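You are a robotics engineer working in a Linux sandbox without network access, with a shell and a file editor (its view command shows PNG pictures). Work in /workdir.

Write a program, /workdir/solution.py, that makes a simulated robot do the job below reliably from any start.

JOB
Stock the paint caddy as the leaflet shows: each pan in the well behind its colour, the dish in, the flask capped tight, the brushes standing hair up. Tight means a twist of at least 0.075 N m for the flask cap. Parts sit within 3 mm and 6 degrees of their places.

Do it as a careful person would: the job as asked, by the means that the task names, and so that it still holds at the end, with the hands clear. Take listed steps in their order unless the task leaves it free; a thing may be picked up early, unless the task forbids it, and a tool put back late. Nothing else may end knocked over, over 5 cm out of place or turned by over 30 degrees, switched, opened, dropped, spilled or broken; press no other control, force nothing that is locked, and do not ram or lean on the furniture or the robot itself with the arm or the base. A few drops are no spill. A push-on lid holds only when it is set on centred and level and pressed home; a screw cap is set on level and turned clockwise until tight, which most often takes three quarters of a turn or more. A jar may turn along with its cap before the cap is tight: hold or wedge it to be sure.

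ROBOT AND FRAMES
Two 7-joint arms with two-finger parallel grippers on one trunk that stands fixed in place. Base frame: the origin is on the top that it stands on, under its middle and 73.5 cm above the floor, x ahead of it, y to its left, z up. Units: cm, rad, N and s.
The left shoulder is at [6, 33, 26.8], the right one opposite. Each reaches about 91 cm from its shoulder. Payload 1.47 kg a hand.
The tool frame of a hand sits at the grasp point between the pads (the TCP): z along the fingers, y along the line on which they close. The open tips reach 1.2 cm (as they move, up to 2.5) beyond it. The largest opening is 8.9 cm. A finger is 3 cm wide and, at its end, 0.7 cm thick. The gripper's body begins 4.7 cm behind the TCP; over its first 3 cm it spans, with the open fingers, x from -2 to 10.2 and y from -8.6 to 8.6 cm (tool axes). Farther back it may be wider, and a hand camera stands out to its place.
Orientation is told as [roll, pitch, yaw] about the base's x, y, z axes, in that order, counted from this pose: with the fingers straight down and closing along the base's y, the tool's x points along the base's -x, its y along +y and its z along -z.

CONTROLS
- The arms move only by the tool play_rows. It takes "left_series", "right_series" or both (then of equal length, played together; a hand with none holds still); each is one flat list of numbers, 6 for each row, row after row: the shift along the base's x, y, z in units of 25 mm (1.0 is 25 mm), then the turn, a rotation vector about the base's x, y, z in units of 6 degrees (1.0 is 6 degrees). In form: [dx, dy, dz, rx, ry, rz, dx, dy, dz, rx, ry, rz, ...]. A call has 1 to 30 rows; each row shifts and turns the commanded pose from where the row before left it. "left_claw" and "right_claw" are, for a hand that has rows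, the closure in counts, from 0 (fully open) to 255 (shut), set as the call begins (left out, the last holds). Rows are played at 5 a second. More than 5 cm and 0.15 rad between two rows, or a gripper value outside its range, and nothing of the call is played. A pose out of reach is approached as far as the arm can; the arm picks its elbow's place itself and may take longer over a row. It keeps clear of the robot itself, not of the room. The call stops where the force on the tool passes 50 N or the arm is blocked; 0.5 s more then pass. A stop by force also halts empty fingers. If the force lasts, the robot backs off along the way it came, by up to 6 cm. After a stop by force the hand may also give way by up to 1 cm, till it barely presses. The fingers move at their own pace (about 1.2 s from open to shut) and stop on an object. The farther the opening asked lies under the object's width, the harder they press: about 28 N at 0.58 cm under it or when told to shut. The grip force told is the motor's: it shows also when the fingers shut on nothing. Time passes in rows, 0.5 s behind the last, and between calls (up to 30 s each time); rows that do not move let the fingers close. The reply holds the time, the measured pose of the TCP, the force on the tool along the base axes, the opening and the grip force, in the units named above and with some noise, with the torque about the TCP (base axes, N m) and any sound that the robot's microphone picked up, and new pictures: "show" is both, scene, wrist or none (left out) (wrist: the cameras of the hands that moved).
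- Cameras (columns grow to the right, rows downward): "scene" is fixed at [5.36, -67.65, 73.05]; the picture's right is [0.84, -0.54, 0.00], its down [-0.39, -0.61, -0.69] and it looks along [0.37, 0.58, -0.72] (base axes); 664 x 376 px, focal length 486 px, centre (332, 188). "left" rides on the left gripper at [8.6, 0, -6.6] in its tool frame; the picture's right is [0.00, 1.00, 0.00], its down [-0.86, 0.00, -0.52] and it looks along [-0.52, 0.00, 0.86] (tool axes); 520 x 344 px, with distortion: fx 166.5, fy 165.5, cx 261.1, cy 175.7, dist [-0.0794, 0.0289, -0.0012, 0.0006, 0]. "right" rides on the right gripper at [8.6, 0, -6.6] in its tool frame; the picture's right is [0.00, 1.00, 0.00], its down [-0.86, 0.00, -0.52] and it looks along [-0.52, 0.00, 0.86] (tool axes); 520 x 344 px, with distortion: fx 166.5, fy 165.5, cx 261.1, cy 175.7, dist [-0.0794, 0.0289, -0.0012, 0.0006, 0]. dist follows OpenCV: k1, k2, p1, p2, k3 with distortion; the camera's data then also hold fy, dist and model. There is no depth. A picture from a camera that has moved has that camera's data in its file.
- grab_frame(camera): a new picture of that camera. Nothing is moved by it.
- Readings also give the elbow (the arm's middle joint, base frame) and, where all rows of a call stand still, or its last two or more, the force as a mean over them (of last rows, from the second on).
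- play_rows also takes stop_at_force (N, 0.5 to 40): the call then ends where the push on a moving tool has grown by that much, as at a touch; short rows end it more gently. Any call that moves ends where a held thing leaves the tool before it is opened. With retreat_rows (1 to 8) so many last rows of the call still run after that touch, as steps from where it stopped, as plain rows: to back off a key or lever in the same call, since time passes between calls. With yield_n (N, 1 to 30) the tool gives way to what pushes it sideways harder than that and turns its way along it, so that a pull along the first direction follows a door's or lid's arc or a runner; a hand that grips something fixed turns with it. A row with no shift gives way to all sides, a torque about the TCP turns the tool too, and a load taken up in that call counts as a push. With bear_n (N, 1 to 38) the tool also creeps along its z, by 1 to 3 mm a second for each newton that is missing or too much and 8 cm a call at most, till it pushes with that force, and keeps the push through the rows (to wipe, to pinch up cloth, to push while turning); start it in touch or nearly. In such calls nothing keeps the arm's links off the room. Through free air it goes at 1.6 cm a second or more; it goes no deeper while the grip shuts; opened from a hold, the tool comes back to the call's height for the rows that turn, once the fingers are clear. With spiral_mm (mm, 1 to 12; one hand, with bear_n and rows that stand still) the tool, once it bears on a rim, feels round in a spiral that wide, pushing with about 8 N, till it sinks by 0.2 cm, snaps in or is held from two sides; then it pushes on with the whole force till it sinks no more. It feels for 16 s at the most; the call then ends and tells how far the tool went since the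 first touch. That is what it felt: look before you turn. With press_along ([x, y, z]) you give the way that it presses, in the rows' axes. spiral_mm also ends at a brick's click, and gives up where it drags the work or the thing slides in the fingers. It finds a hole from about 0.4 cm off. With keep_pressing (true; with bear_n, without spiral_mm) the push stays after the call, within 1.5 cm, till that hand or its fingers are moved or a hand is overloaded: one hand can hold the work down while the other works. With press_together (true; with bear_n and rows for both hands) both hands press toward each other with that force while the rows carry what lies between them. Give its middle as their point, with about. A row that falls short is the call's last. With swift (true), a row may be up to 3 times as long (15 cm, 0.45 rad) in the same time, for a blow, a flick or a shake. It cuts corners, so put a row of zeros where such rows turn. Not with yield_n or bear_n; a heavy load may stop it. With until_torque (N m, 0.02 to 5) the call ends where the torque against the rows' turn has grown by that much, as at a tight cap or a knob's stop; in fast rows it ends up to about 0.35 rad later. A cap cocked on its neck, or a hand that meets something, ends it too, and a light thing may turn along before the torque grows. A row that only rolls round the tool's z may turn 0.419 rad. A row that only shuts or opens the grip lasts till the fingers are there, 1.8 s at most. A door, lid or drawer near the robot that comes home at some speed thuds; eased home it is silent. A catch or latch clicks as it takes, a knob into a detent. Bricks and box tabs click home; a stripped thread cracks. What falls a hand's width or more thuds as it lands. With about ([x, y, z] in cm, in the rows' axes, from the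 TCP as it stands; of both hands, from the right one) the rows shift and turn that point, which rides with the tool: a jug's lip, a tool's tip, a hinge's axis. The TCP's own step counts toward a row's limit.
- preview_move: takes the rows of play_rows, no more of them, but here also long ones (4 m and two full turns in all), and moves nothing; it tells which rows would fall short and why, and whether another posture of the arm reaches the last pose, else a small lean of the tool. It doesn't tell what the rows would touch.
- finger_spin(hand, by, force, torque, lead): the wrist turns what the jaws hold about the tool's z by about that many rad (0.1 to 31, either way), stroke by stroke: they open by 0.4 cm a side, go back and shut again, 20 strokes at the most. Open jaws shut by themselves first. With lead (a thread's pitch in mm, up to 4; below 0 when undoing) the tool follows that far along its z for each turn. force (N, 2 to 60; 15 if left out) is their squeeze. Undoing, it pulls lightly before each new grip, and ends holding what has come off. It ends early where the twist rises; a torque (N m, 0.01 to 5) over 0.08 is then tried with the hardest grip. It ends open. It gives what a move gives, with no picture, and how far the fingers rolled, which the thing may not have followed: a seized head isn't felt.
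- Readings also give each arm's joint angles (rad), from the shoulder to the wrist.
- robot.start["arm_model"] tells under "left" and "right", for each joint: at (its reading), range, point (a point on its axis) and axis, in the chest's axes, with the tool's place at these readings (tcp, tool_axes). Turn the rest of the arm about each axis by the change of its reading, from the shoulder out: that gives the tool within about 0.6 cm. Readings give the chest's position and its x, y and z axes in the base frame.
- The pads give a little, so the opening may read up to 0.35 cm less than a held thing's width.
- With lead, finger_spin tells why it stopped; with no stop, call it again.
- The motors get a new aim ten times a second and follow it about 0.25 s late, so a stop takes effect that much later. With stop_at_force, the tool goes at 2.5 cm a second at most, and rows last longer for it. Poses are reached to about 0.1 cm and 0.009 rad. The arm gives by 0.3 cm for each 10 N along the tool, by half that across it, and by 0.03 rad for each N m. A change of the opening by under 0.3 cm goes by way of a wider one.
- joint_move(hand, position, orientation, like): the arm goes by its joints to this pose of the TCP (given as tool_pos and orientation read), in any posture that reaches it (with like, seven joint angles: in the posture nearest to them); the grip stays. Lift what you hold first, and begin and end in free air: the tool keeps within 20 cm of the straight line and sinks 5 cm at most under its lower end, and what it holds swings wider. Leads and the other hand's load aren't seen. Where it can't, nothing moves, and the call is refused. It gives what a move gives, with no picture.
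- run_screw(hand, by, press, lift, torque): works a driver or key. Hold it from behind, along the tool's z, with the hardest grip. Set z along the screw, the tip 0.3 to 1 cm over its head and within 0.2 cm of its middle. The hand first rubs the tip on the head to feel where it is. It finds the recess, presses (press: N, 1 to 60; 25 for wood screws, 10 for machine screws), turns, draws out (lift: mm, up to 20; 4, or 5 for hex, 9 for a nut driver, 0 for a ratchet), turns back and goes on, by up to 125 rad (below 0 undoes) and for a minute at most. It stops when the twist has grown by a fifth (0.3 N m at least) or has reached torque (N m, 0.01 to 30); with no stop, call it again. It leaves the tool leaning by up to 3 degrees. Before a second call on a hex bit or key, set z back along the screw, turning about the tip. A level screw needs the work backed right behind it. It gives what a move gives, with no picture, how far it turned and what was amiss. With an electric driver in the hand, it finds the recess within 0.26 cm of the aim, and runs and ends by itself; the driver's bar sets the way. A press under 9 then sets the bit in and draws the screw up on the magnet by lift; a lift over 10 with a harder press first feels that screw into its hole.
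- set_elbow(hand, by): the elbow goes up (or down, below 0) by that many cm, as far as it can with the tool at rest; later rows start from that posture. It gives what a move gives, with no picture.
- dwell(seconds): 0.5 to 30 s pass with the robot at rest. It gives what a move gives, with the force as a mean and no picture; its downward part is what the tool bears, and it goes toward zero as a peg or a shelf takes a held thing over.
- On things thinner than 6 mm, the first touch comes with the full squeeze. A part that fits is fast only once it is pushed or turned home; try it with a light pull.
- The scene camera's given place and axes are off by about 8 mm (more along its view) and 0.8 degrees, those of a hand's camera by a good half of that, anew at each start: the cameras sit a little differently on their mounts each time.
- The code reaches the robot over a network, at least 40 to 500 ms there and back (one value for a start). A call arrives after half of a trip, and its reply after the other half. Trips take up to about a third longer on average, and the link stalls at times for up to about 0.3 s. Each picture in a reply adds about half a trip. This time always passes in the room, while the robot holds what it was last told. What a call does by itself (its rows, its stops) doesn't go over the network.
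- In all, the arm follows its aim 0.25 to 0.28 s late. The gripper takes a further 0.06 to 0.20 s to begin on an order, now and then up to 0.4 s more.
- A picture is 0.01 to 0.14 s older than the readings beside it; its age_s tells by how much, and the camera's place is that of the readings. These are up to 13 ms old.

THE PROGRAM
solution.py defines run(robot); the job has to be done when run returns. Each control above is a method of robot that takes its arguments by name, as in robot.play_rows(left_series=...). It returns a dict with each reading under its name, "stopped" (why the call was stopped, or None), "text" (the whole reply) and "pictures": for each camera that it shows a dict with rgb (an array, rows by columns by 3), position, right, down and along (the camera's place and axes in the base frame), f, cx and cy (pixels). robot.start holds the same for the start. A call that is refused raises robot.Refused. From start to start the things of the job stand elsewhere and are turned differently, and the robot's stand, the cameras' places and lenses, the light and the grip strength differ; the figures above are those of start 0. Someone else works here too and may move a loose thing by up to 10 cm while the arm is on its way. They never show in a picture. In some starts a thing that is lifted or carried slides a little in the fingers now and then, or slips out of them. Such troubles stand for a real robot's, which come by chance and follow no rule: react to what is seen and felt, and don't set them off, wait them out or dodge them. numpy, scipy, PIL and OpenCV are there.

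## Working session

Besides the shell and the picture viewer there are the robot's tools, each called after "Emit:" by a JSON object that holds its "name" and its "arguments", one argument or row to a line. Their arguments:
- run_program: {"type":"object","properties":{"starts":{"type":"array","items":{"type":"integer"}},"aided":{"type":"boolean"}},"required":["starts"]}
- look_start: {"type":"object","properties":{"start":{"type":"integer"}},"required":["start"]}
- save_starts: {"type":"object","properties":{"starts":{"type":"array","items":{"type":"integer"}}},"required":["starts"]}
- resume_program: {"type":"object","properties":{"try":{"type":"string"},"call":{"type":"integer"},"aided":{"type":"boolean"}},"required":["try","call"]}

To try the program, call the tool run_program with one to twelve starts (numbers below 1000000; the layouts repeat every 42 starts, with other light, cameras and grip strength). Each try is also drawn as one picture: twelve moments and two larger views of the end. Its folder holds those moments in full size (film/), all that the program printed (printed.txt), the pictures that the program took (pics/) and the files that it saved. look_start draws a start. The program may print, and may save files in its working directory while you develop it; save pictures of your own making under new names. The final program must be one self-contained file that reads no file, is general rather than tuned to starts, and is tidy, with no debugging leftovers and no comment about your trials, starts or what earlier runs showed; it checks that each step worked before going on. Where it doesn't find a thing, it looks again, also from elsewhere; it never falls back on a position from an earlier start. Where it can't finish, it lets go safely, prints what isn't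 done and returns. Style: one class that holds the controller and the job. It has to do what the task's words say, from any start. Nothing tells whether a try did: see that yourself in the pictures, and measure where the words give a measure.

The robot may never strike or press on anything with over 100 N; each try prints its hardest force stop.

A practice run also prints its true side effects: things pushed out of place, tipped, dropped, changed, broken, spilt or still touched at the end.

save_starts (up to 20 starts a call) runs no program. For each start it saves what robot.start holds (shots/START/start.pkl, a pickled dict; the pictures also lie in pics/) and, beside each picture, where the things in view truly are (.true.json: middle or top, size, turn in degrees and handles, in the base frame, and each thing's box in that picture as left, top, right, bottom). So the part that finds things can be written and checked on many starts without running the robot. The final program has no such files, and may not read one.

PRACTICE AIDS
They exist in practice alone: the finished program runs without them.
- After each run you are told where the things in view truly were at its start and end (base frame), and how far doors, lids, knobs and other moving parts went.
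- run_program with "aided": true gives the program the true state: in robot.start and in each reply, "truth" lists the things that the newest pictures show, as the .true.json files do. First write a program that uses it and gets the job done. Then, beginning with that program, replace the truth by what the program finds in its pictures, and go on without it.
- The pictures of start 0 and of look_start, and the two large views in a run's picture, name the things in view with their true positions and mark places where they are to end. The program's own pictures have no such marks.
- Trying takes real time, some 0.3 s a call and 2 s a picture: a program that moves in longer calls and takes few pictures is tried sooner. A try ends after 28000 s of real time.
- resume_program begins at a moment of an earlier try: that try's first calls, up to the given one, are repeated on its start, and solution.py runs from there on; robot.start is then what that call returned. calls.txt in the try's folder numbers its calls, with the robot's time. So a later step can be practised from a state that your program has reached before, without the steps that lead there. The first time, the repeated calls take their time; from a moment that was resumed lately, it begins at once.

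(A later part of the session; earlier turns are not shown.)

View /workdir/tmp/a.png

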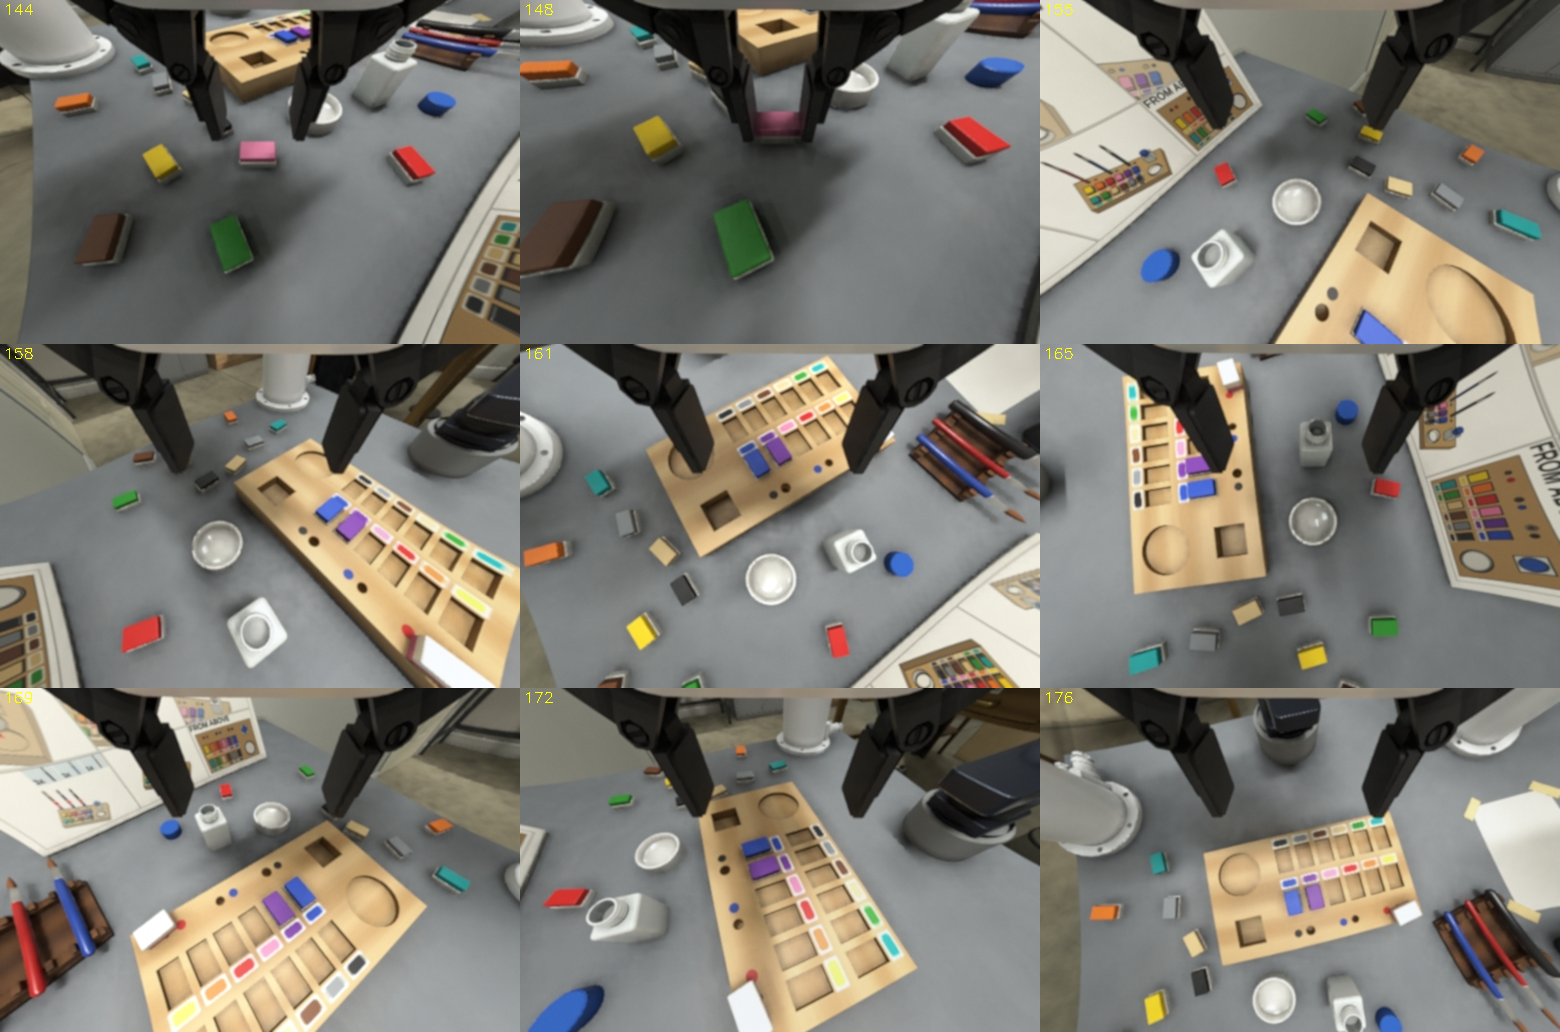

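```bash
cd /workdir; ls; wc -l src/*; cat src/00_head.py src/10_geom.py src/12_robot.py src/15_model.py
```

```text
build.sh
pics
runs
shots
solution.py
src
start0
tmp
   14 src/00_head.py
  194 src/10_geom.py
   80 src/12_robot.py
   93 src/15_model.py
  197 src/20_vision.py
   88 src/25_caddy.py
  185 src/30_search.py
   54 src/35_grasp.py
  175 src/40_ctrl.py
  177 src/50_see.py
   92 src/60_plan.py
  187 src/70_handle.py
    4 src/99_run.py
 1540 total
"""Stock the paint caddy in the leaflet's order: pans, dish, flask, cap, brushes.

Everything is found with the hand cameras, which are first calibrated on the caddy's colour marks.
Lengths are in cm, angles in rad, forces in N. A pose is a 4 x 4 matrix in the base frame. A stance
(x, y, z, pitch, yaw) is a pose of the tool in which the jaws close level.
"""
import functools
import itertools
from types import SimpleNamespace

import cv2
import numpy as np
from scipy.optimize import least_squares, linear_sum_assignment
from scipy.spatial.transform import Rotation

# ---------------------------------------------------------------- geometry

UP, FINGERS_DOWN = np.array([0.0, 0.0, 1.0]), np.diag([-1.0, 1.0, -1.0])


def turn(yaw=0.0, pitch=0.0, roll=0.0):
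    """Rotation matrix: roll about x, then pitch about y, then yaw about z."""
    (cz, cy, cx), (sz, sy, sx) = np.cos([yaw, pitch, roll]), np.sin([yaw, pitch, roll])
    return np.array([[cz * cy, cz * sy * sx - sz * cx, cz * sy * cx + sz * sx],
                     [sz * cy, sz * sy * sx + cz * cx, sz * sy * cx - cz * sx],
                     [-sy, cy * sx, cy * cx]])


def spun(spin):
    return cv2.Rodrigues(np.asarray(spin, float))[0]


def spin_of(axes):
    return Rotation.from_matrix(axes).as_rotvec()


def frame(origin=(0, 0, 0), axes=np.eye(3)):
    result = np.eye(4)
    result[:3, :3], result[:3, 3] = axes, origin
    return result


def inverse(pose):
    return frame(-pose[:3, 3] @ pose[:3, :3], pose[:3, :3].T)


def apply(pose, points):
    return np.asarray(points, float) @ pose[:3, :3].T + pose[:3, 3]


def nudged(pose, pivot, shift=(0, 0, 0), spin=(0, 0, 0)):
    """A pose shifted, and turned about a point of its own, along the outer axes."""
    point = apply(pose, pivot)
    return frame(point + shift, spun(spin)) @ frame(-point) @ pose


def slid(pose, values):
    """A pose shifted by values[:2] on the table and turned by values[2] about the upright."""
    return nudged(pose, (0, 0, 0), (*values[:2], 0), values[2] * UP)


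def wrap(angle, period=2 * np.pi):
    return (angle + period / 2) % period - period / 2


def heading(vector):
    return np.arctan2(vector[1], vector[0])


def length(vector):
    return np.linalg.norm(vector, axis=-1)


def unit(vector):
    return vector / (length(vector)[..., None] + 1e-9)


def lean_of(pose):
    return np.arccos(np.clip(pose[2, 2], -1, 1))


def tool_frame(stance):
    return frame(stance[:3], turn(stance[4], stance[3]) @ FINGERS_DOWN)


def stance_of(pose):
    yaw = heading(pose[:3, 1]) - np.pi / 2
    fingers = pose[:3, 2] @ turn(yaw)
    return np.r_[pose[:3, 3], np.arctan2(-fingers[0], -fingers[2]), yaw]


def raised(stance, by):
    return stance + (0, 0, by, 0, 0)


def backed(stance, by):
    """A stance drawn back along its fingers."""
    return stance - np.r_[by * tool_frame(stance)[:3, 2], 0, 0]


def subdivide(stances, step, swing):
    """Stances along a way, at most step apart in place and swing in angle; the first is left out."""
    way = []
    for start, end in zip(stances, stances[1:]):
        change = np.r_[(end - start)[:3], wrap((end - start)[3:])]
        count = int(np.ceil(max(length(change[:3]) / step, length(change[3:]) / swing, 0.5)))
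        way += [start + change * (i + 1) / count for i in range(count)]
    return way


def outline(half_x, half_y, corner=0.0):
    """Anticlockwise outline of a rectangle with rounded corners."""
    steps = np.arange(7.5, 90, 15) if corner else [45.0]
    points = []
    for quarter, signs in enumerate([(1, 1), (-1, 1), (-1, -1), (1, -1)]):
        for angle in np.radians(90 * quarter + np.array(steps)):
            bulge = corner * 1.005 * np.array([np.cos(angle), np.sin(angle)])
            points.append(np.array([half_x - corner, half_y - corner]) * signs + bulge)
    return np.array(points)


def circle(radius):
    return outline(radius, radius, radius)


def block(ring, low, high):
    return [(ring, low, "sharp"), (ring, high, "sharp")]


def solid(*pieces, marks=(), spacing=0.3):
    """Edge model of a body made of convex pieces, each a rising list of levels (outline, z, rim).

    A "sharp" rim shows whenever one of its faces does, a "soft" one only as a silhouette, None never.
    Marks are further outlines (outline, z) on a top face. The model holds points along the edges with
    the normals of the two faces that meet there, and each piece's planes and corners.
    """
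    rows, hulls, corners = [], [], []

    def add(start, end, face_a, face_b, soft):
        count, along = max(1, round(length(end - start) / spacing)), unit(end - start)
        for share in (np.arange(count) + 0.5) / count:
            rows.append(np.concatenate([start + share * (end - start), along, face_a, face_b, (soft, len(hulls))]))

    for levels in pieces:
        rings = np.array([np.c_[ring, np.full(len(ring), z)] for ring, z, _ in levels])
        sides = unit(np.cross(np.roll(rings, -1, 1)[:-1] - rings[:-1], rings[1:] - rings[:-1]))
        faces = [-UP + 0 * sides[0], *sides, UP + 0 * sides[0]]
        for level, i in np.ndindex(rings.shape[:2]):
            if level:
                add(rings[level - 1, i], rings[level, i], faces[level][i - 1], faces[level][i], rings.shape[1] > 4)
            if levels[level][2]:
                add(rings[level, i - 1], rings[level, i], faces[level][i - 1], faces[level + 1][i - 1],
                    levels[level][2] == "soft")
        offsets = np.r_[(sides * rings[:-1]).sum(2).ravel(), levels[-1][1], -levels[0][1]]
        hulls.append((np.vstack([*sides, UP, -UP]), offsets))
        corners.append(rings.reshape(-1, 3))
    for ring, z in marks:
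        for i in range(len(ring)):
            add(np.r_[ring[i - 1], z], np.r_[ring[i], z], UP, UP, False)
    rows = np.array(rows)
    return SimpleNamespace(points=rows[:, :3], along=rows[:, 3:6], face_a=rows[:, 6:9], face_b=rows[:, 9:12],
                           soft=rows[:, 12] > 0, piece=rows[:, 13], hulls=hulls, piece_corners=corners,
                           corners=np.vstack(corners), top=pieces[0][-1][:2])


def distance(shape, pose, other_pose):
    """The farthest that any corner of a shape goes between two poses."""
    return length(apply(pose, shape.corners) - apply(other_pose, shape.corners)).max()


def grounded(shape, pose):
    """A pose raised or lowered till the shape rests on the table."""
    return frame(-apply(pose, shape.corners)[:, 2].min() * UP) @ pose


def placed_hulls(shape, pose):
    """The planes of a shape's pieces in the base frame."""
    return [(normals @ pose[:3, :3].T, offsets + normals @ pose[:3, :3].T @ pose[:3, 3])
            for normals, offsets in shape.hulls]


def outside(hull, points):
    inside = np.arange(len(points))
    for normal, offset in zip(*hull):
        inside = inside[points[inside] @ normal <= offset]
    return np.bincount(inside, minlength=len(points)) == 0


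def hidden_by(hull, points, eye):
    """Which of the points a convex hull hides from the eye."""
    normals, offsets = hull
    room, rate = offsets - 0.02 - points @ normals.T, (eye - points) @ normals.T
    reach = room / np.where(np.abs(rate) < 1e-9, 1e-9, rate)
    return np.where(rate < 0, reach, 0).max(1) < np.where(rate >= 0, reach, 1).min(1)


def gap_between(shape, pose, other, other_pose):
    """The distance between two shapes or somewhat less, up to 3 cm; below zero if they overlap."""
    gap, between = 3.0, inverse(pose) @ other_pose
    for outer, inner, change in ((shape, other, between), (other, shape, inverse(between))):
        points = apply(change, np.vstack([inner.corners, inner.points]))
        for (normals, offsets), corners in zip(outer.hulls, outer.piece_corners):
            near = points[((points > corners.min(0) - gap) & (points < corners.max(0) + gap)).all(1)]
            if len(near):
                gap = min(gap, (near @ normals.T - offsets).max(1).min())
            if gap < 0:
                return gap
    return gap


# ---------------------------------------------------------------- the robot

HANDS = ("right", "left")
CAMERA_ON_TOOL = frame((8.63, 0, -6.6), turn(0, -0.5425) @ turn(np.pi / 2))
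FULL_OPENING, OPENING_PER_COUNT = 8.89, 0.0349
# An arm's column, and the wider zone around its foot that the robot keeps its hands out of.
COLUMN = solid([(circle(6.5), 9, "sharp"), (circle(6.5), 32, "sharp")],
               [(circle(6.6), 0, "sharp"), (circle(8.6), 9, "sharp")], spacing=2.0)
POLE = solid(block(circle(5.8), 0, 5), block(circle(4.5), 5, 32), spacing=2.0)
TRANSIT_HEIGHTS, ABOVE_BRUSHES, BESIDE_COLUMN = {"right": 11.0, "left": 19.0}, 21.0, 13.0

# Stances about an arm's own base: radius, bearing, z, pitch and yaw counted from the bearing.
PARKS = {"right": (32, -0.95, 28, 0, 2.0), "left": (30, 0.0, 27, 0, 1.6)}
SURVEYS = {"right": [(29, bearing, 16, 0.45, 0.8) for bearing in (-1.05, -0.45, 0.15, 0.75)]
           + [(42, bearing, 16, 0.4, 1.5) for bearing in (1.0, 0.55, 0.05, -0.45)],
           "left": [(44, -1.0, 19, 0.45, 1.0), (42, -0.5, 19, 0.4, 1.5), (33, -0.4, 19, 0.45, 0.8),
                    (42, 0, 19, 0.4, 1.5)]}
# Stances about a point: how far outward and across from it, z, pitch and yaw.
ROUND_VIEWS = [(3, -6, 14, 0, 4.8), (0, 0, 13, 0, 3.3), (1, 6, 12, 0.4, 1.7), (5, 0, 12, 0.45, 0.7)]


def tip_reach(opening):
    """How far the finger tips stand beyond the TCP; they swing forward as they close."""
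    return np.sqrt(5.5 ** 2 - (opening / 2 - 0.9) ** 2) - 3.0


@functools.lru_cache(maxsize=None)
def hand_shape(opening):
    """The hand in the tool's frame; its last two pieces lie behind its camera."""
    def piece(*levels):
        return [(outline(np.ptp(xs) / 2, np.ptp(ys) / 2) + (np.mean(xs), np.mean(ys)), z, "sharp")
                for xs, ys, z in levels]

    tip, gap, wide, pieces = tip_reach(opening), opening / 2, (-1.55, 1.55), []
    for side in (-1, 1):
        end, finger, heel, knuckle = side * np.array([(gap, gap + 0.75), (gap, gap + 1.2), (gap, gap + 1.6),
                                                      (min(gap, 1.5), gap + 4.6)])
        pieces += [piece((wide, end, tip - 1.0), (wide, end, tip)),
                   piece((wide, finger, tip - 4.0), (wide, finger, tip - 1.0)),
                   piece((wide, knuckle, tip - 7.5), (wide, heel, tip - 4.0))]
    return solid(*pieces, piece(((-2.1, 2.1), (-5.8, 5.8), -7.5), ((-2.1, 2.1), (-5.3, 5.3), -4.4)),
                 piece(((2.0, 11.0), (-2.4, 2.4), -9.5), ((7.0, 10.3), (-2.4, 2.4), -5.6)),
                 piece(((-5.0, 5.0), (-5.0, 5.0), -30.0), ((-3.0, 3.0), (-5.5, 5.5), -7.5)), spacing=0.8)


def grasp_stance(point, pitch, yaw, width, lead):
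    """The stance with its lowest finger corner level with the point and the tips' middle lead beyond it."""
    reach = tip_reach(width)
    offset = (reach * np.sin(pitch) - lead, 0, reach * np.cos(pitch) + 1.5 * abs(np.sin(pitch)))
    return np.r_[point + turn(yaw) @ offset, pitch, yaw]


def arm_chain(arm, angles):
    """The tool's pose at these joint angles, and how each joint moves and turns it."""
    pose, points, axes = arm.chest, [], []
    for point, axis, change in zip(arm.points, arm.axes, angles - arm.angles):
        points.append(apply(pose, point))
        axes.append(pose[:3, :3] @ axis)
        pose = pose @ frame(point, spun(axis * change)) @ frame(-point)
    pose = pose @ arm.tool
    return pose, np.hstack([np.cross(axes, pose[:3, 3] - points), axes]).T


def upright_posture(arm, stance):
    """Joint angles that reach a stance with the elbow straight up, and the least play that they leave a joint."""
    bearing, target = heading(stance[:2] - arm.base), tool_frame(stance)
    angles = np.array([arm.side * bearing, -0.1, 0, 2.3, 0, 1.0, arm.side * wrap(np.pi + bearing - stance[4])])
    for _ in range(30):
        pose, effect = arm_chain(arm, angles)
        miss = np.r_[(target - pose)[:3, 3] / 25, spin_of(target[:3, :3] @ pose[:3, :3].T)]
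        if length(miss) < 0.004:
            angles[6] = wrap(angles[6])
            low, high = arm.limits.T
            return angles, min(*angles - low, *high - angles, angles[3] - 0.7, angles[5] - 0.15)
        effect[:3], effect[:, 2] = effect[:3] / 25, 0
        step = effect.T @ np.linalg.solve(effect @ effect.T + 1e-3 * np.eye(6), miss)
        angles += step * min(1, 0.3 / abs(step).max())
    return angles, -1.0


# ---------------------------------------------------------------- the things

# Colours as they look beside the table's grey; the paints are in the leaflet's order.
TABLE_RGB = np.array([118.0, 121.0, 130.0])
WOOD_RGB, WHITE_RGB, CAP_RGB, HAIR_RGB = (200, 165, 118), (200, 201, 205), (55, 95, 190), (108, 72, 52)
PAINTS = {"blue": (52, 80, 184), "purple": (102, 52, 142), "pink": (225, 131, 177), "red": (190, 46, 48),
          "orange": (219, 116, 50), "yellow": (216, 190, 46), "black": (46, 46, 49), "grey": (128, 132, 139),
          "brown": (101, 64, 47), "beige": (207, 179, 135), "green": (53, 130, 55), "teal": (47, 148, 151)}
HANDLES = {"black": (50, 50, 53), "blue": (54, 70, 142), "red": (146, 48, 50)}

# The caddy in its own frame: x along the rows toward the dish, y toward the brush holes.
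CADDY_TOP = 2.8
WELLS = {colour: (2.8 - 2.8 * (i % 6), 1.6 if i < 6 else -4.0) for i, colour in enumerate(PAINTS)}
DISH_PLACE, FLASK_PLACE = (9.1, -3.5), (9.1, 4.1)
HOLES = {"black": (1.5, 5.7), "blue": (-4.5, 5.7), "red": (-10.5, 5.7)}
BRUSH_RADII = {"black": 0.55, "blue": 0.45, "red": 0.35}
MARKS = ([("label", colour, (x, y - 2.45, CADDY_TOP)) for colour, (x, y) in WELLS.items()]
         + [("dot", colour, (x + 1.6, y, CADDY_TOP)) for colour, (x, y) in HOLES.items()]
         + [("hole", colour, (x, y, CADDY_TOP)) for colour, (x, y) in HOLES.items()])
MARK_PLACES = np.array([place for _, _, place in MARKS])
THREAD_LENGTH, THREAD_PITCH_MM, CAP_TORQUE = 0.83, 2.8, 0.12
# How many grasps and searches are spent on one thing, and how long the whole job may take.
PATIENCE, TIME_LIMIT = 12, 3000.0

# How far each kind of thing may be tipped over and the heights of what it may lie on, the usual ones first.
ON_SIDE, ON_HEAD = np.pi / 2, np.pi
BRUSH_REST, WELL_FLOOR, PANS_TOP, FLASK_NECK = 1.35, 2.2, 3.63, 7.0
WAYS_TO_LIE = {"pan": ((0, ON_SIDE, ON_HEAD), (0, CADDY_TOP, PANS_TOP)),
               "dish": ((0, ON_HEAD), (0, CADDY_TOP, PANS_TOP)),
               "flask": ((0, ON_SIDE), (0, CADDY_TOP, PANS_TOP)),
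               "cap": ((0, ON_SIDE, ON_HEAD), (0, CADDY_TOP, PANS_TOP, FLASK_NECK)),
               "brush": ((ON_SIDE,), (BRUSH_REST, 0, CADDY_TOP, PANS_TOP))}

CADDY = solid(block(outline(13.5, 7.5), 0, CADDY_TOP),
              marks=[(circle(2.85) + DISH_PLACE, CADDY_TOP), (outline(1.75, 1.75) + FLASK_PLACE, CADDY_TOP)])
LEAFLET = solid([(outline(20, 21.5) + (20, 0), 0, "sharp"), (outline(12, 21.5) + (28, 0), 27.5, "sharp")], spacing=1.0)
PAN = solid([(outline(0.91, 1.51), 0.87, None), (outline(0.91, 1.51), 1.43, "sharp")],
            block(outline(0.98, 1.57), 0, 0.87))
DISH = solid([(circle(2.75), 0, None), (circle(2.84), 1.78, "sharp")], marks=[(circle(2.5), 1.78)])
FLASK = solid(block(outline(1.69, 1.69, 0.39), 0, 4.68), [(circle(1.11), 4.68, None), (circle(1.11), 6.17, "sharp")],
              marks=[(circle(0.86), 6.17)])
CAP = solid(block(circle(1.4), 0, 1.4))


def brush_shape(radius):
    """A brush standing on its end: handle, ferrule and hair."""
    def levels(*rows):
        return [(circle(share * radius), z, rim) for share, z, rim in rows]

    return solid(levels((0.7, 0, "soft"), (1, 0.4 * radius, "soft"), (1, 8, None), (0.88, 11.35, "sharp")),
                 levels((0.86, 11.35, None), (0.68, 13.75, "sharp")),
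                 levels((0.62, 13.75, None), (0.76, 14.35, None), (0.52, 15.1, None), (0.08, 16, None)))


def list_things():
    """The things of the job in the leaflet's order.

    Each has its seat in the caddy's frame, how far it sinks from the rim into that seat, its widths
    in the jaws along its y and x, the number of turns in which it looks the same (12 if round), and
    patches of points with the colour that they show from above (1), below (-1) or anywhere (0).
    It is held at one of its anchors.
    """
    def thing(name, shape, seat, sink, widths, turns, *patches):
        middle = UP * shape.corners[:, 2].max() / 2
        anchors = [UP * 6.5, UP * 5.5, UP * 8] if "brush" in name else [middle]
        return SimpleNamespace(name=name, kind=name.split()[-1], shape=shape, seat=frame(seat), sink=sink,
                               widths=widths, turns=turns, patches=patches, middle=middle, anchors=anchors,
                               pose=None, last_place=None, done=False, patience=PATIENCE)

    def patch(half_x, half_y, z):
        return [(x * half_x, y * half_y, z) for x in (-1, 0, 1) for y in (-1, -0.5, 0, 0.5, 1)]

    pans = [thing(colour + " pan", PAN, (*well, WELL_FLOOR), 0.6, (3.2, 2.0), 2,
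                  (patch(0.5, 1.0, 1.43), PAINTS[colour], 1), (patch(0.5, 1.0, 0), WHITE_RGB, -1))
            for colour, well in WELLS.items()]
    brushes = [thing(colour + " brush", brush_shape(radius), (*HOLES[colour], 0.6), 2.2, (2 * radius,), 12,
                     (np.outer(range(3, 11), UP), HANDLES[colour], 0), (np.outer((14.2, 14.4, 14.6), UP), HAIR_RGB, 0))
               for colour, radius in BRUSH_RADII.items()]
    return [*pans,
            thing("dish", DISH, (*DISH_PLACE, WELL_FLOOR), 0.6, (5.55,), 12, (patch(1.2, 1.2, 0.8), WHITE_RGB, 0)),
            thing("flask", FLASK, (*FLASK_PLACE, 1.2), 1.6, (3.4, 3.4), 4,
                  ([(*corner, 4.68) for corner in outline(1.2, 1.2)], WHITE_RGB, 0)),
            thing("cap", CAP, (*FLASK_PLACE, 6.3), 0.0, (2.85,), 12, (patch(0.6, 0.6, 1.4), CAP_RGB, 0)),
            *brushes]


def misfit(thing, pose, other_pose):
    """About how far a thing's corners go between two poses, whichever of its like sides is in front."""
    ends = np.outer((0, 2), thing.middle)
    twist = wrap(heading((inverse(pose) @ other_pose)[:, 0]), 2 * np.pi / thing.turns) * (thing.turns < 12)
    return length(apply(pose, ends) - apply(other_pose, ends)).max() + 1.5 * abs(twist)
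```

```bash
cd /workdir; cat src/20_vision.py src/25_caddy.py
```

```text
# ---------------------------------------------------------------- pictures

EDGE_SCALE = 32000


def project(view, points):
    """Pixel places of points; those behind the camera or far beside it land outside the picture."""
    local = (points - view.pose[:3, 3]) @ view.pose[:3, :3]
    depth = np.maximum(local[..., 2], 1e-3)
    x, y = np.clip(local[..., 0] / depth, -4, 4), np.clip(local[..., 1] / depth, -4, 4)
    k1, k2, p1, p2, k3 = view.dist
    square = x * x + y * y
    gain = 1 + square * (k1 + square * (k2 + square * k3))
    bent = np.stack([x * gain + 2 * p1 * x * y + p2 * (square + 2 * x * x),
                     y * gain + 2 * p2 * x * y + p1 * (square + 2 * y * y)], -1)
    return bent * view.focal + view.centre


def sample(image, pixels):
    """Interpolated values of an image at an array of pixel places; zero outside."""
    flat = np.clip(pixels.reshape(-1, 2), -9, 9999).astype(np.float32)
    padded = np.pad(flat, ((0, 1024 - len(flat) % 1024), (0, 0))).reshape(-1, 1024, 2)
    values = cv2.remap(image, padded, None, cv2.INTER_LINEAR)
    return np.float32(values.reshape(-1, *image.shape[2:])[:len(flat)].reshape(pixels.shape[:-1] + image.shape[2:]))


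def is_free(view, pixels):
    """Which of the pixel places lie in the picture and off the hand."""
    return sample(view.free, pixels) > 230


def plane_patch(view, pose, half_x, half_y, step):
    """The picture laid flat on a patch of a frame's xy plane (rows along y), and where it is valid."""
    x, y = np.meshgrid(*(np.arange(-round(half / step), round(half / step) + 1) * step for half in (half_x, half_y)))
    pixels = project(view, apply(pose, np.dstack([x, y, 0 * x])))
    return sample(view.rgb, pixels), is_free(view, pixels)


def tint(rgb):
    """Hue and saturation of colours as two numbers that do not depend on brightness."""
    level = np.log(np.asarray(rgb, np.float32) + 12)
    return np.stack([level[..., 0] - level[..., 2], level[..., 1] - (level[..., 0] + level[..., 2]) / 2], -1)


def table_colour(view):
    """The table's colour in a view: the commonest greyish one in front of the robot."""
    patch, valid = plane_patch(view, frame((28, -5, 0)), 20, 32, 0.7)
    colours = patch[valid & (length(tint(patch) - tint(TABLE_RGB)) < 0.22)]
    return np.median(colours, 0) if len(colours) > 50 else TABLE_RGB


def colour_traits(rgb, table):
    """A colour's tint and brightness, counted from the table's."""
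    return np.r_[tint(rgb) - tint(table), 0.6 * np.log((np.mean(rgb) + 12) / (np.mean(table) + 12))]


def colour_gap(traits, rgb):
    """How far the traits that were seen are from those of a colour, which glare may have washed out."""
    return min(length(traits - colour_traits(np.add(rgb, glare), TABLE_RGB + glare / 2)) for glare in (-15, 0, 15, 35))


def make_view(picture, mount, opening):
    """A hand camera's picture with its corrected pose, its edge strengths and the hand masked out."""
    axes = Rotation.from_matrix(np.array([picture[key] for key in ("right", "down", "along")]).T).as_matrix()
    view = SimpleNamespace(told=frame(picture["position"], axes), rgb=np.ascontiguousarray(picture["rgb"]),
                           focal=np.array([picture["f"], picture.get("fy", picture["f"])]),
                           centre=np.array([picture["cx"], picture["cy"]]),
                           dist=np.array(picture.get("dist", np.zeros(5)), float))
    view.tool = view.told @ inverse(CAMERA_ON_TOOL)
    remount(view, mount)
    fine = cv2.resize(np.log(np.float32(view.rgb) + 25), None, fx=2, fy=2, interpolation=cv2.INTER_CUBIC)
    fine = cv2.GaussianBlur(fine, (0, 0), 0.8)
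    across, down = (cv2.Sobel(fine, cv2.CV_32F, dx, 1 - dx, scale=0.25) for dx in (1, 0))
    tensor = np.dstack([(a * b).mean(2) for a, b in ((across, across), (across, down), (down, down))])
    view.edges = np.int16(np.round(EDGE_SCALE * tensor / np.maximum(tensor.max(2, keepdims=True), 1)))
    view.free = np.zeros(view.rgb.shape[:2], np.uint8)
    view.free[3:-3, 3:-3] = 255
    hand = hand_shape(round(opening, 1))
    view.screens = placed_hulls(hand, view.tool)[:-2]
    for piece in hand.piece_corners[:-2]:
        corners = cv2.convexHull(project(view, apply(view.tool, piece)).astype(np.float32))
        cv2.fillConvexPoly(view.free, np.round(corners).astype(np.int32), 0)
    view.table = table_colour(view)
    return view


def remount(view, mount):
    view.pose = view.told @ frame(mount[:3], spun(mount[3:]))


def edge_tensor(view, pixels):
    """Products of the colour gradient's two parts at the pixel places."""
    return sample(view.edges, 2 * pixels + 0.5) / EDGE_SCALE


def edge_strength(tensor, normals):
    """Size of the colour gradient along the normals, and across them."""
    nx, ny = normals[..., 0], normals[..., 1]
    square = tensor[..., 0] * nx * nx + 2 * tensor[..., 1] * nx * ny + tensor[..., 2] * ny * ny
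    return np.sqrt(np.maximum(square, 0)), np.sqrt(np.maximum(tensor[..., 0] + tensor[..., 2] - square, 0))


def in_sight(view, points, screens=()):
    """Which of the points lie in the picture and behind neither the hand nor one of the screens."""
    pixels = project(view, points)
    shown = ((pixels > 3) & (pixels < np.subtract(view.free.shape[::-1], 4))).all(1)
    for hull in (*view.screens, *screens):
        shown[shown] = ~hidden_by(hull, points[shown], view.pose[:3, 3])
    return shown


def visible_edges(view, shape, pose, screens=()):
    """Edge points of a shape that the view shows, and their normals in the picture."""
    eye = apply(inverse(pose), view.pose[:3, 3])
    front_a, front_b = (((eye - shape.points) * face).sum(1) > 0 for face in (shape.face_a, shape.face_b))
    index = np.flatnonzero(np.where(shape.soft, front_a ^ front_b, front_a | front_b))
    for number, hull in enumerate(shape.hulls):
        index = index[(shape.piece[index] == number) | ~hidden_by(hull, shape.points[index], eye)]
    index = index[in_sight(view, apply(pose, shape.points[index]), screens)]
    start, end = (project(view, apply(pose, shape.points[index] + by * shape.along[index])) for by in (0, 0.02))
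    return shape.points[index], unit(end - start)[:, ::-1] * (1, -1)


def edge_match(tensor, normals):
    """Near 1 where the picture has a clean edge across the normal, near 0 where it has none."""
    along, across = edge_strength(tensor, normals)
    return (along - across) / (along + across + 0.035)


def shape_score(views, shape, pose, screens=()):
    """How well a shape's edges lie on edges of the pictures."""
    matches = [np.zeros(4)]
    for view in views:
        points, normals = visible_edges(view, shape, pose, screens)
        matches.append(edge_match(edge_tensor(view, project(view, apply(pose, points))), normals))
    return float(np.concatenate(matches).mean())


def score_gain(views, shape, pose, other_pose, screens=()):
    return shape_score(views, shape, pose, screens) - shape_score(views, shape, other_pose, screens)


def shift_grid(reach, step):
    """Level shifts of up to reach each way."""
    steps = np.arange(-round(reach / step), round(reach / step) + 1) * step
    return np.array([(x, y, 0) for x in steps for y in steps])


def scan_shape(views, shape, poses, shifts, screens=(), toll=0.0):
    """The best of all the poses, each tried at all the shifts; each cm away from the first pose costs the toll."""
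    best = (-np.inf, poses[0])
    for pose in poses:
        total, count = np.zeros(len(shifts)), 8
        for view in views:
            points, normals = visible_edges(view, shape, pose, screens)
            total += edge_match(edge_tensor(view, project(view, apply(pose, points) + shifts[:, None])), normals).sum(1)
            count += len(points)
        scores = total / count - toll * (length(shifts) + distance(shape, pose, poses[0]))
        if scores.max() > best[0]:
            best = (scores.max(), frame(shifts[scores.argmax()]) @ pose)
    return best[1]


def fit_shape(views, shape, pose_of, spreads, screens=()):
    """Slide a shape's edges onto those of the pictures.

    pose_of turns values into a pose; they start at zero and are believed to within their spreads.
    Returns the values that fit best.
    """
    spreads = np.array(spreads, float)
    values = np.zeros(len(spreads))
    for reach in (2.0, 1.5, 1.0, 1.0):
        pose, offsets = pose_of(values), np.arange(-reach, reach + 0.01, 0.25)
        others = [pose_of(values + 1e-3 * change) for change in np.eye(len(values))]
        slopes, gaps, weights = [np.zeros((0, len(values)))], [np.zeros(0)], [np.zeros(0)]
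        for view in views:
            points, normals = visible_edges(view, shape, pose, screens)
            pixels, rows = project(view, apply(pose, points)), np.arange(len(points))
            tensor = edge_tensor(view, pixels[:, None] + offsets[:, None] * normals[:, None])
            profile, _ = edge_strength(tensor, normals[:, None])
            crest = (profile[:, 1:-1] >= profile[:, :-2]) & (profile[:, 1:-1] > profile[:, 2:])
            peak = (crest * profile[:, 1:-1] * np.exp(-(offsets[1:-1] / reach) ** 2)).argmax(1)
            before, top, after = (profile[rows, peak + i] for i in range(3))
            shift = np.clip(0.5 * (before - after) / np.minimum(before - 2 * top + after, -1e-9), -1, 1)
            gaps.append(offsets[peak + 1] + 0.25 * shift)
            weights.append(crest[rows, peak] * top ** 2 / (top ** 2 + 0.05 ** 2))
            slopes.append(np.stack([((project(view, apply(other, points)) - pixels) * normals).sum(1) / 1e-3
                                    for other in others], 1))
        slope, gap, weight, step = np.vstack(slopes), np.concatenate(gaps), np.concatenate(weights), 0 * values
        for _ in range(5):
            trust = weight / (1 + ((gap - slope @ step) / (0.4 * reach)) ** 2)
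            step = np.linalg.solve(slope.T * trust @ slope + np.diag(spreads ** -2),
                                   slope.T * trust @ gap - values / spreads ** 2)
        values = values + step
    return values


# ---------------------------------------------------------------- the caddy's marks

def paint_mark(image, x, y, kind, colour):
    """Draw one of the caddy's marks; x and y are the pixels' places counted from its middle."""
    if kind == "label":
        image[(abs(x) < 1.17) & (abs(y) < 0.67)] = (228, 224, 216)
        image[(abs(x / 0.97) ** 4 + abs(y / 0.47) ** 4) < 1] = PAINTS[colour]
    elif kind == "dot":
        image[np.hypot(x, y) < 0.5] = PAINTS[colour]
    else:
        image[np.hypot(x, y) < BRUSH_RADII[colour] + 0.05] = (65, 42, 20)


def find_marks(view, caddy, reach, screens=()):
    """Numbers and pixel places of the caddy's marks found within reach of their places, and how many should show."""
    step, numbers, pixels, expected = 0.05, [], [], 0
    margin = round(reach / step)
    x, y = np.meshgrid(*[np.arange(-40, 41) * step] * 2)
    for number, (kind, colour, place) in enumerate(MARKS):
        spot, (wide, high) = caddy @ frame(place), (25, 15) if kind == "label" else (16, 16)
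        rim = apply(spot, np.c_[outline(wide * step, high * step), np.zeros(4)])
        if not in_sight(view, rim, screens).all():
            continue
        drawing, expected = np.full((81, 81, 3), WOOD_RGB, np.float32), expected + 1
        paint_mark(drawing, x, y, kind, colour)
        blur = 0.8 * length(spot[:3, 3] - view.pose[:3, 3]) / view.focal[0] / step
        drawing = cv2.GaussianBlur(drawing, (0, 0), blur)[40 - high:41 + high, 40 - wide:41 + wide]
        patch, _ = plane_patch(view, spot, (wide + margin) * step, (high + margin) * step, step)
        match = cv2.matchTemplate(patch, drawing, cv2.TM_CCOEFF_NORMED)
        row, column = np.unravel_index(match.argmax(), match.shape)
        if match.max() > 0.78 and 0 < min(row, column) and max(row, column) < 2 * margin:
            fine = [0.5 * (a - c) / min(a - 2 * b + c, -1e-9)
                    for a, b, c in (match[row, column - 1:column + 2], match[row - 1:row + 2, column])]
            pixel = project(view, apply(spot, np.r_[(np.add((column, row), fine) - margin) * step, 0]))
            seen = colour_traits(sample(view.rgb, pixel), view.table)
            rivals = {"label": PAINTS, "dot": HOLES, "hole": [colour]}[kind]
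            if min(rivals, key=lambda rival: colour_gap(seen, PAINTS[rival])) == colour:
                numbers, pixels = [*numbers, number], [*pixels, pixel]
    return np.array(numbers, int), np.array(pixels).reshape(-1, 2), expected


def fit_caddy(views, caddy, reach, mount=None, screens=()):
    """Fit the caddy to its marks, and with it the camera's mount if one is given.

    Returns the caddy's pose, the mount, the number of marks that agree with them and the number that should show.
    """
    numbers, pixels, expected = zip(*(find_marks(view, caddy, reach, screens) for view in views))

    def misses(values):
        for view in views if mount is not None else ():
            remount(view, values[3:])
        places = apply(slid(caddy, values), MARK_PLACES)
        return np.vstack([project(view, places[found]) for view, found in zip(views, numbers)]) - np.vstack(pixels)

    start = np.r_[np.zeros(3), [] if mount is None else mount]
    stiffness = np.array([0.1, 0.1, 8.0, 0.4, 0.4, 0.4, 20, 20, 20])[:len(start)]
    values = least_squares(lambda v: np.r_[misses(v).ravel(), v * stiffness], start, loss="soft_l1", f_scale=0.3).x
    agreeing = int((length(misses(values)) < 1.0).sum())
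    return slid(caddy, values), None if mount is None else values[3:], agreeing, sum(expected)


def spot_caddy(views):
    """Rough pose of the caddy, from the colours of its top."""
    step, middle = 0.4, frame((30, -15, CADDY_TOP))
    colours, weights = 0, 0
    for view in views:
        patch, valid = plane_patch(view, middle, 30, 50, step)
        colours, weights = colours + (tint(patch) - tint(view.table)) * valid[..., None], weights + valid
    colours, valid = np.float32(colours / np.maximum(weights, 1)[..., None]), weights > 0
    x, y = np.meshgrid(*[np.arange(-44, 45) * step] * 2)
    best = (-np.inf, None)
    for yaw in np.radians(np.arange(0, 360, 4)):
        u, v = x * np.cos(yaw) + y * np.sin(yaw), y * np.cos(yaw) - x * np.sin(yaw)
        drawing, beyond = np.full((89, 89, 3), TABLE_RGB, np.float32), np.maximum(abs(u) - 13.5, abs(v) - 7.5)
        drawing[beyond < 0] = WOOD_RGB
        for kind, colour, place in MARKS:
            paint_mark(drawing, u - place[0], v - place[1], kind, colour)
        model = cv2.GaussianBlur(tint(drawing) - tint(TABLE_RGB), (0, 0), 0.8)
        model[(0 < beyond) & (beyond < 2), 0] -= 0.2
        gain = sum(cv2.filter2D(colours[..., i].clip(-1.2, 1.2), -1, model[..., i], borderType=cv2.BORDER_CONSTANT)
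                   for i in range(2))
        gain -= 0.3 * cv2.filter2D(np.float32(valid), -1, (model ** 2).sum(2), borderType=cv2.BORDER_CONSTANT)
        row, column = np.unravel_index(gain.argmax(), gain.shape)
        if gain.max() > best[0]:
            best = (gain.max(), frame((column * step, row * step - 65, 0), turn(yaw)))
    return best[1]
```

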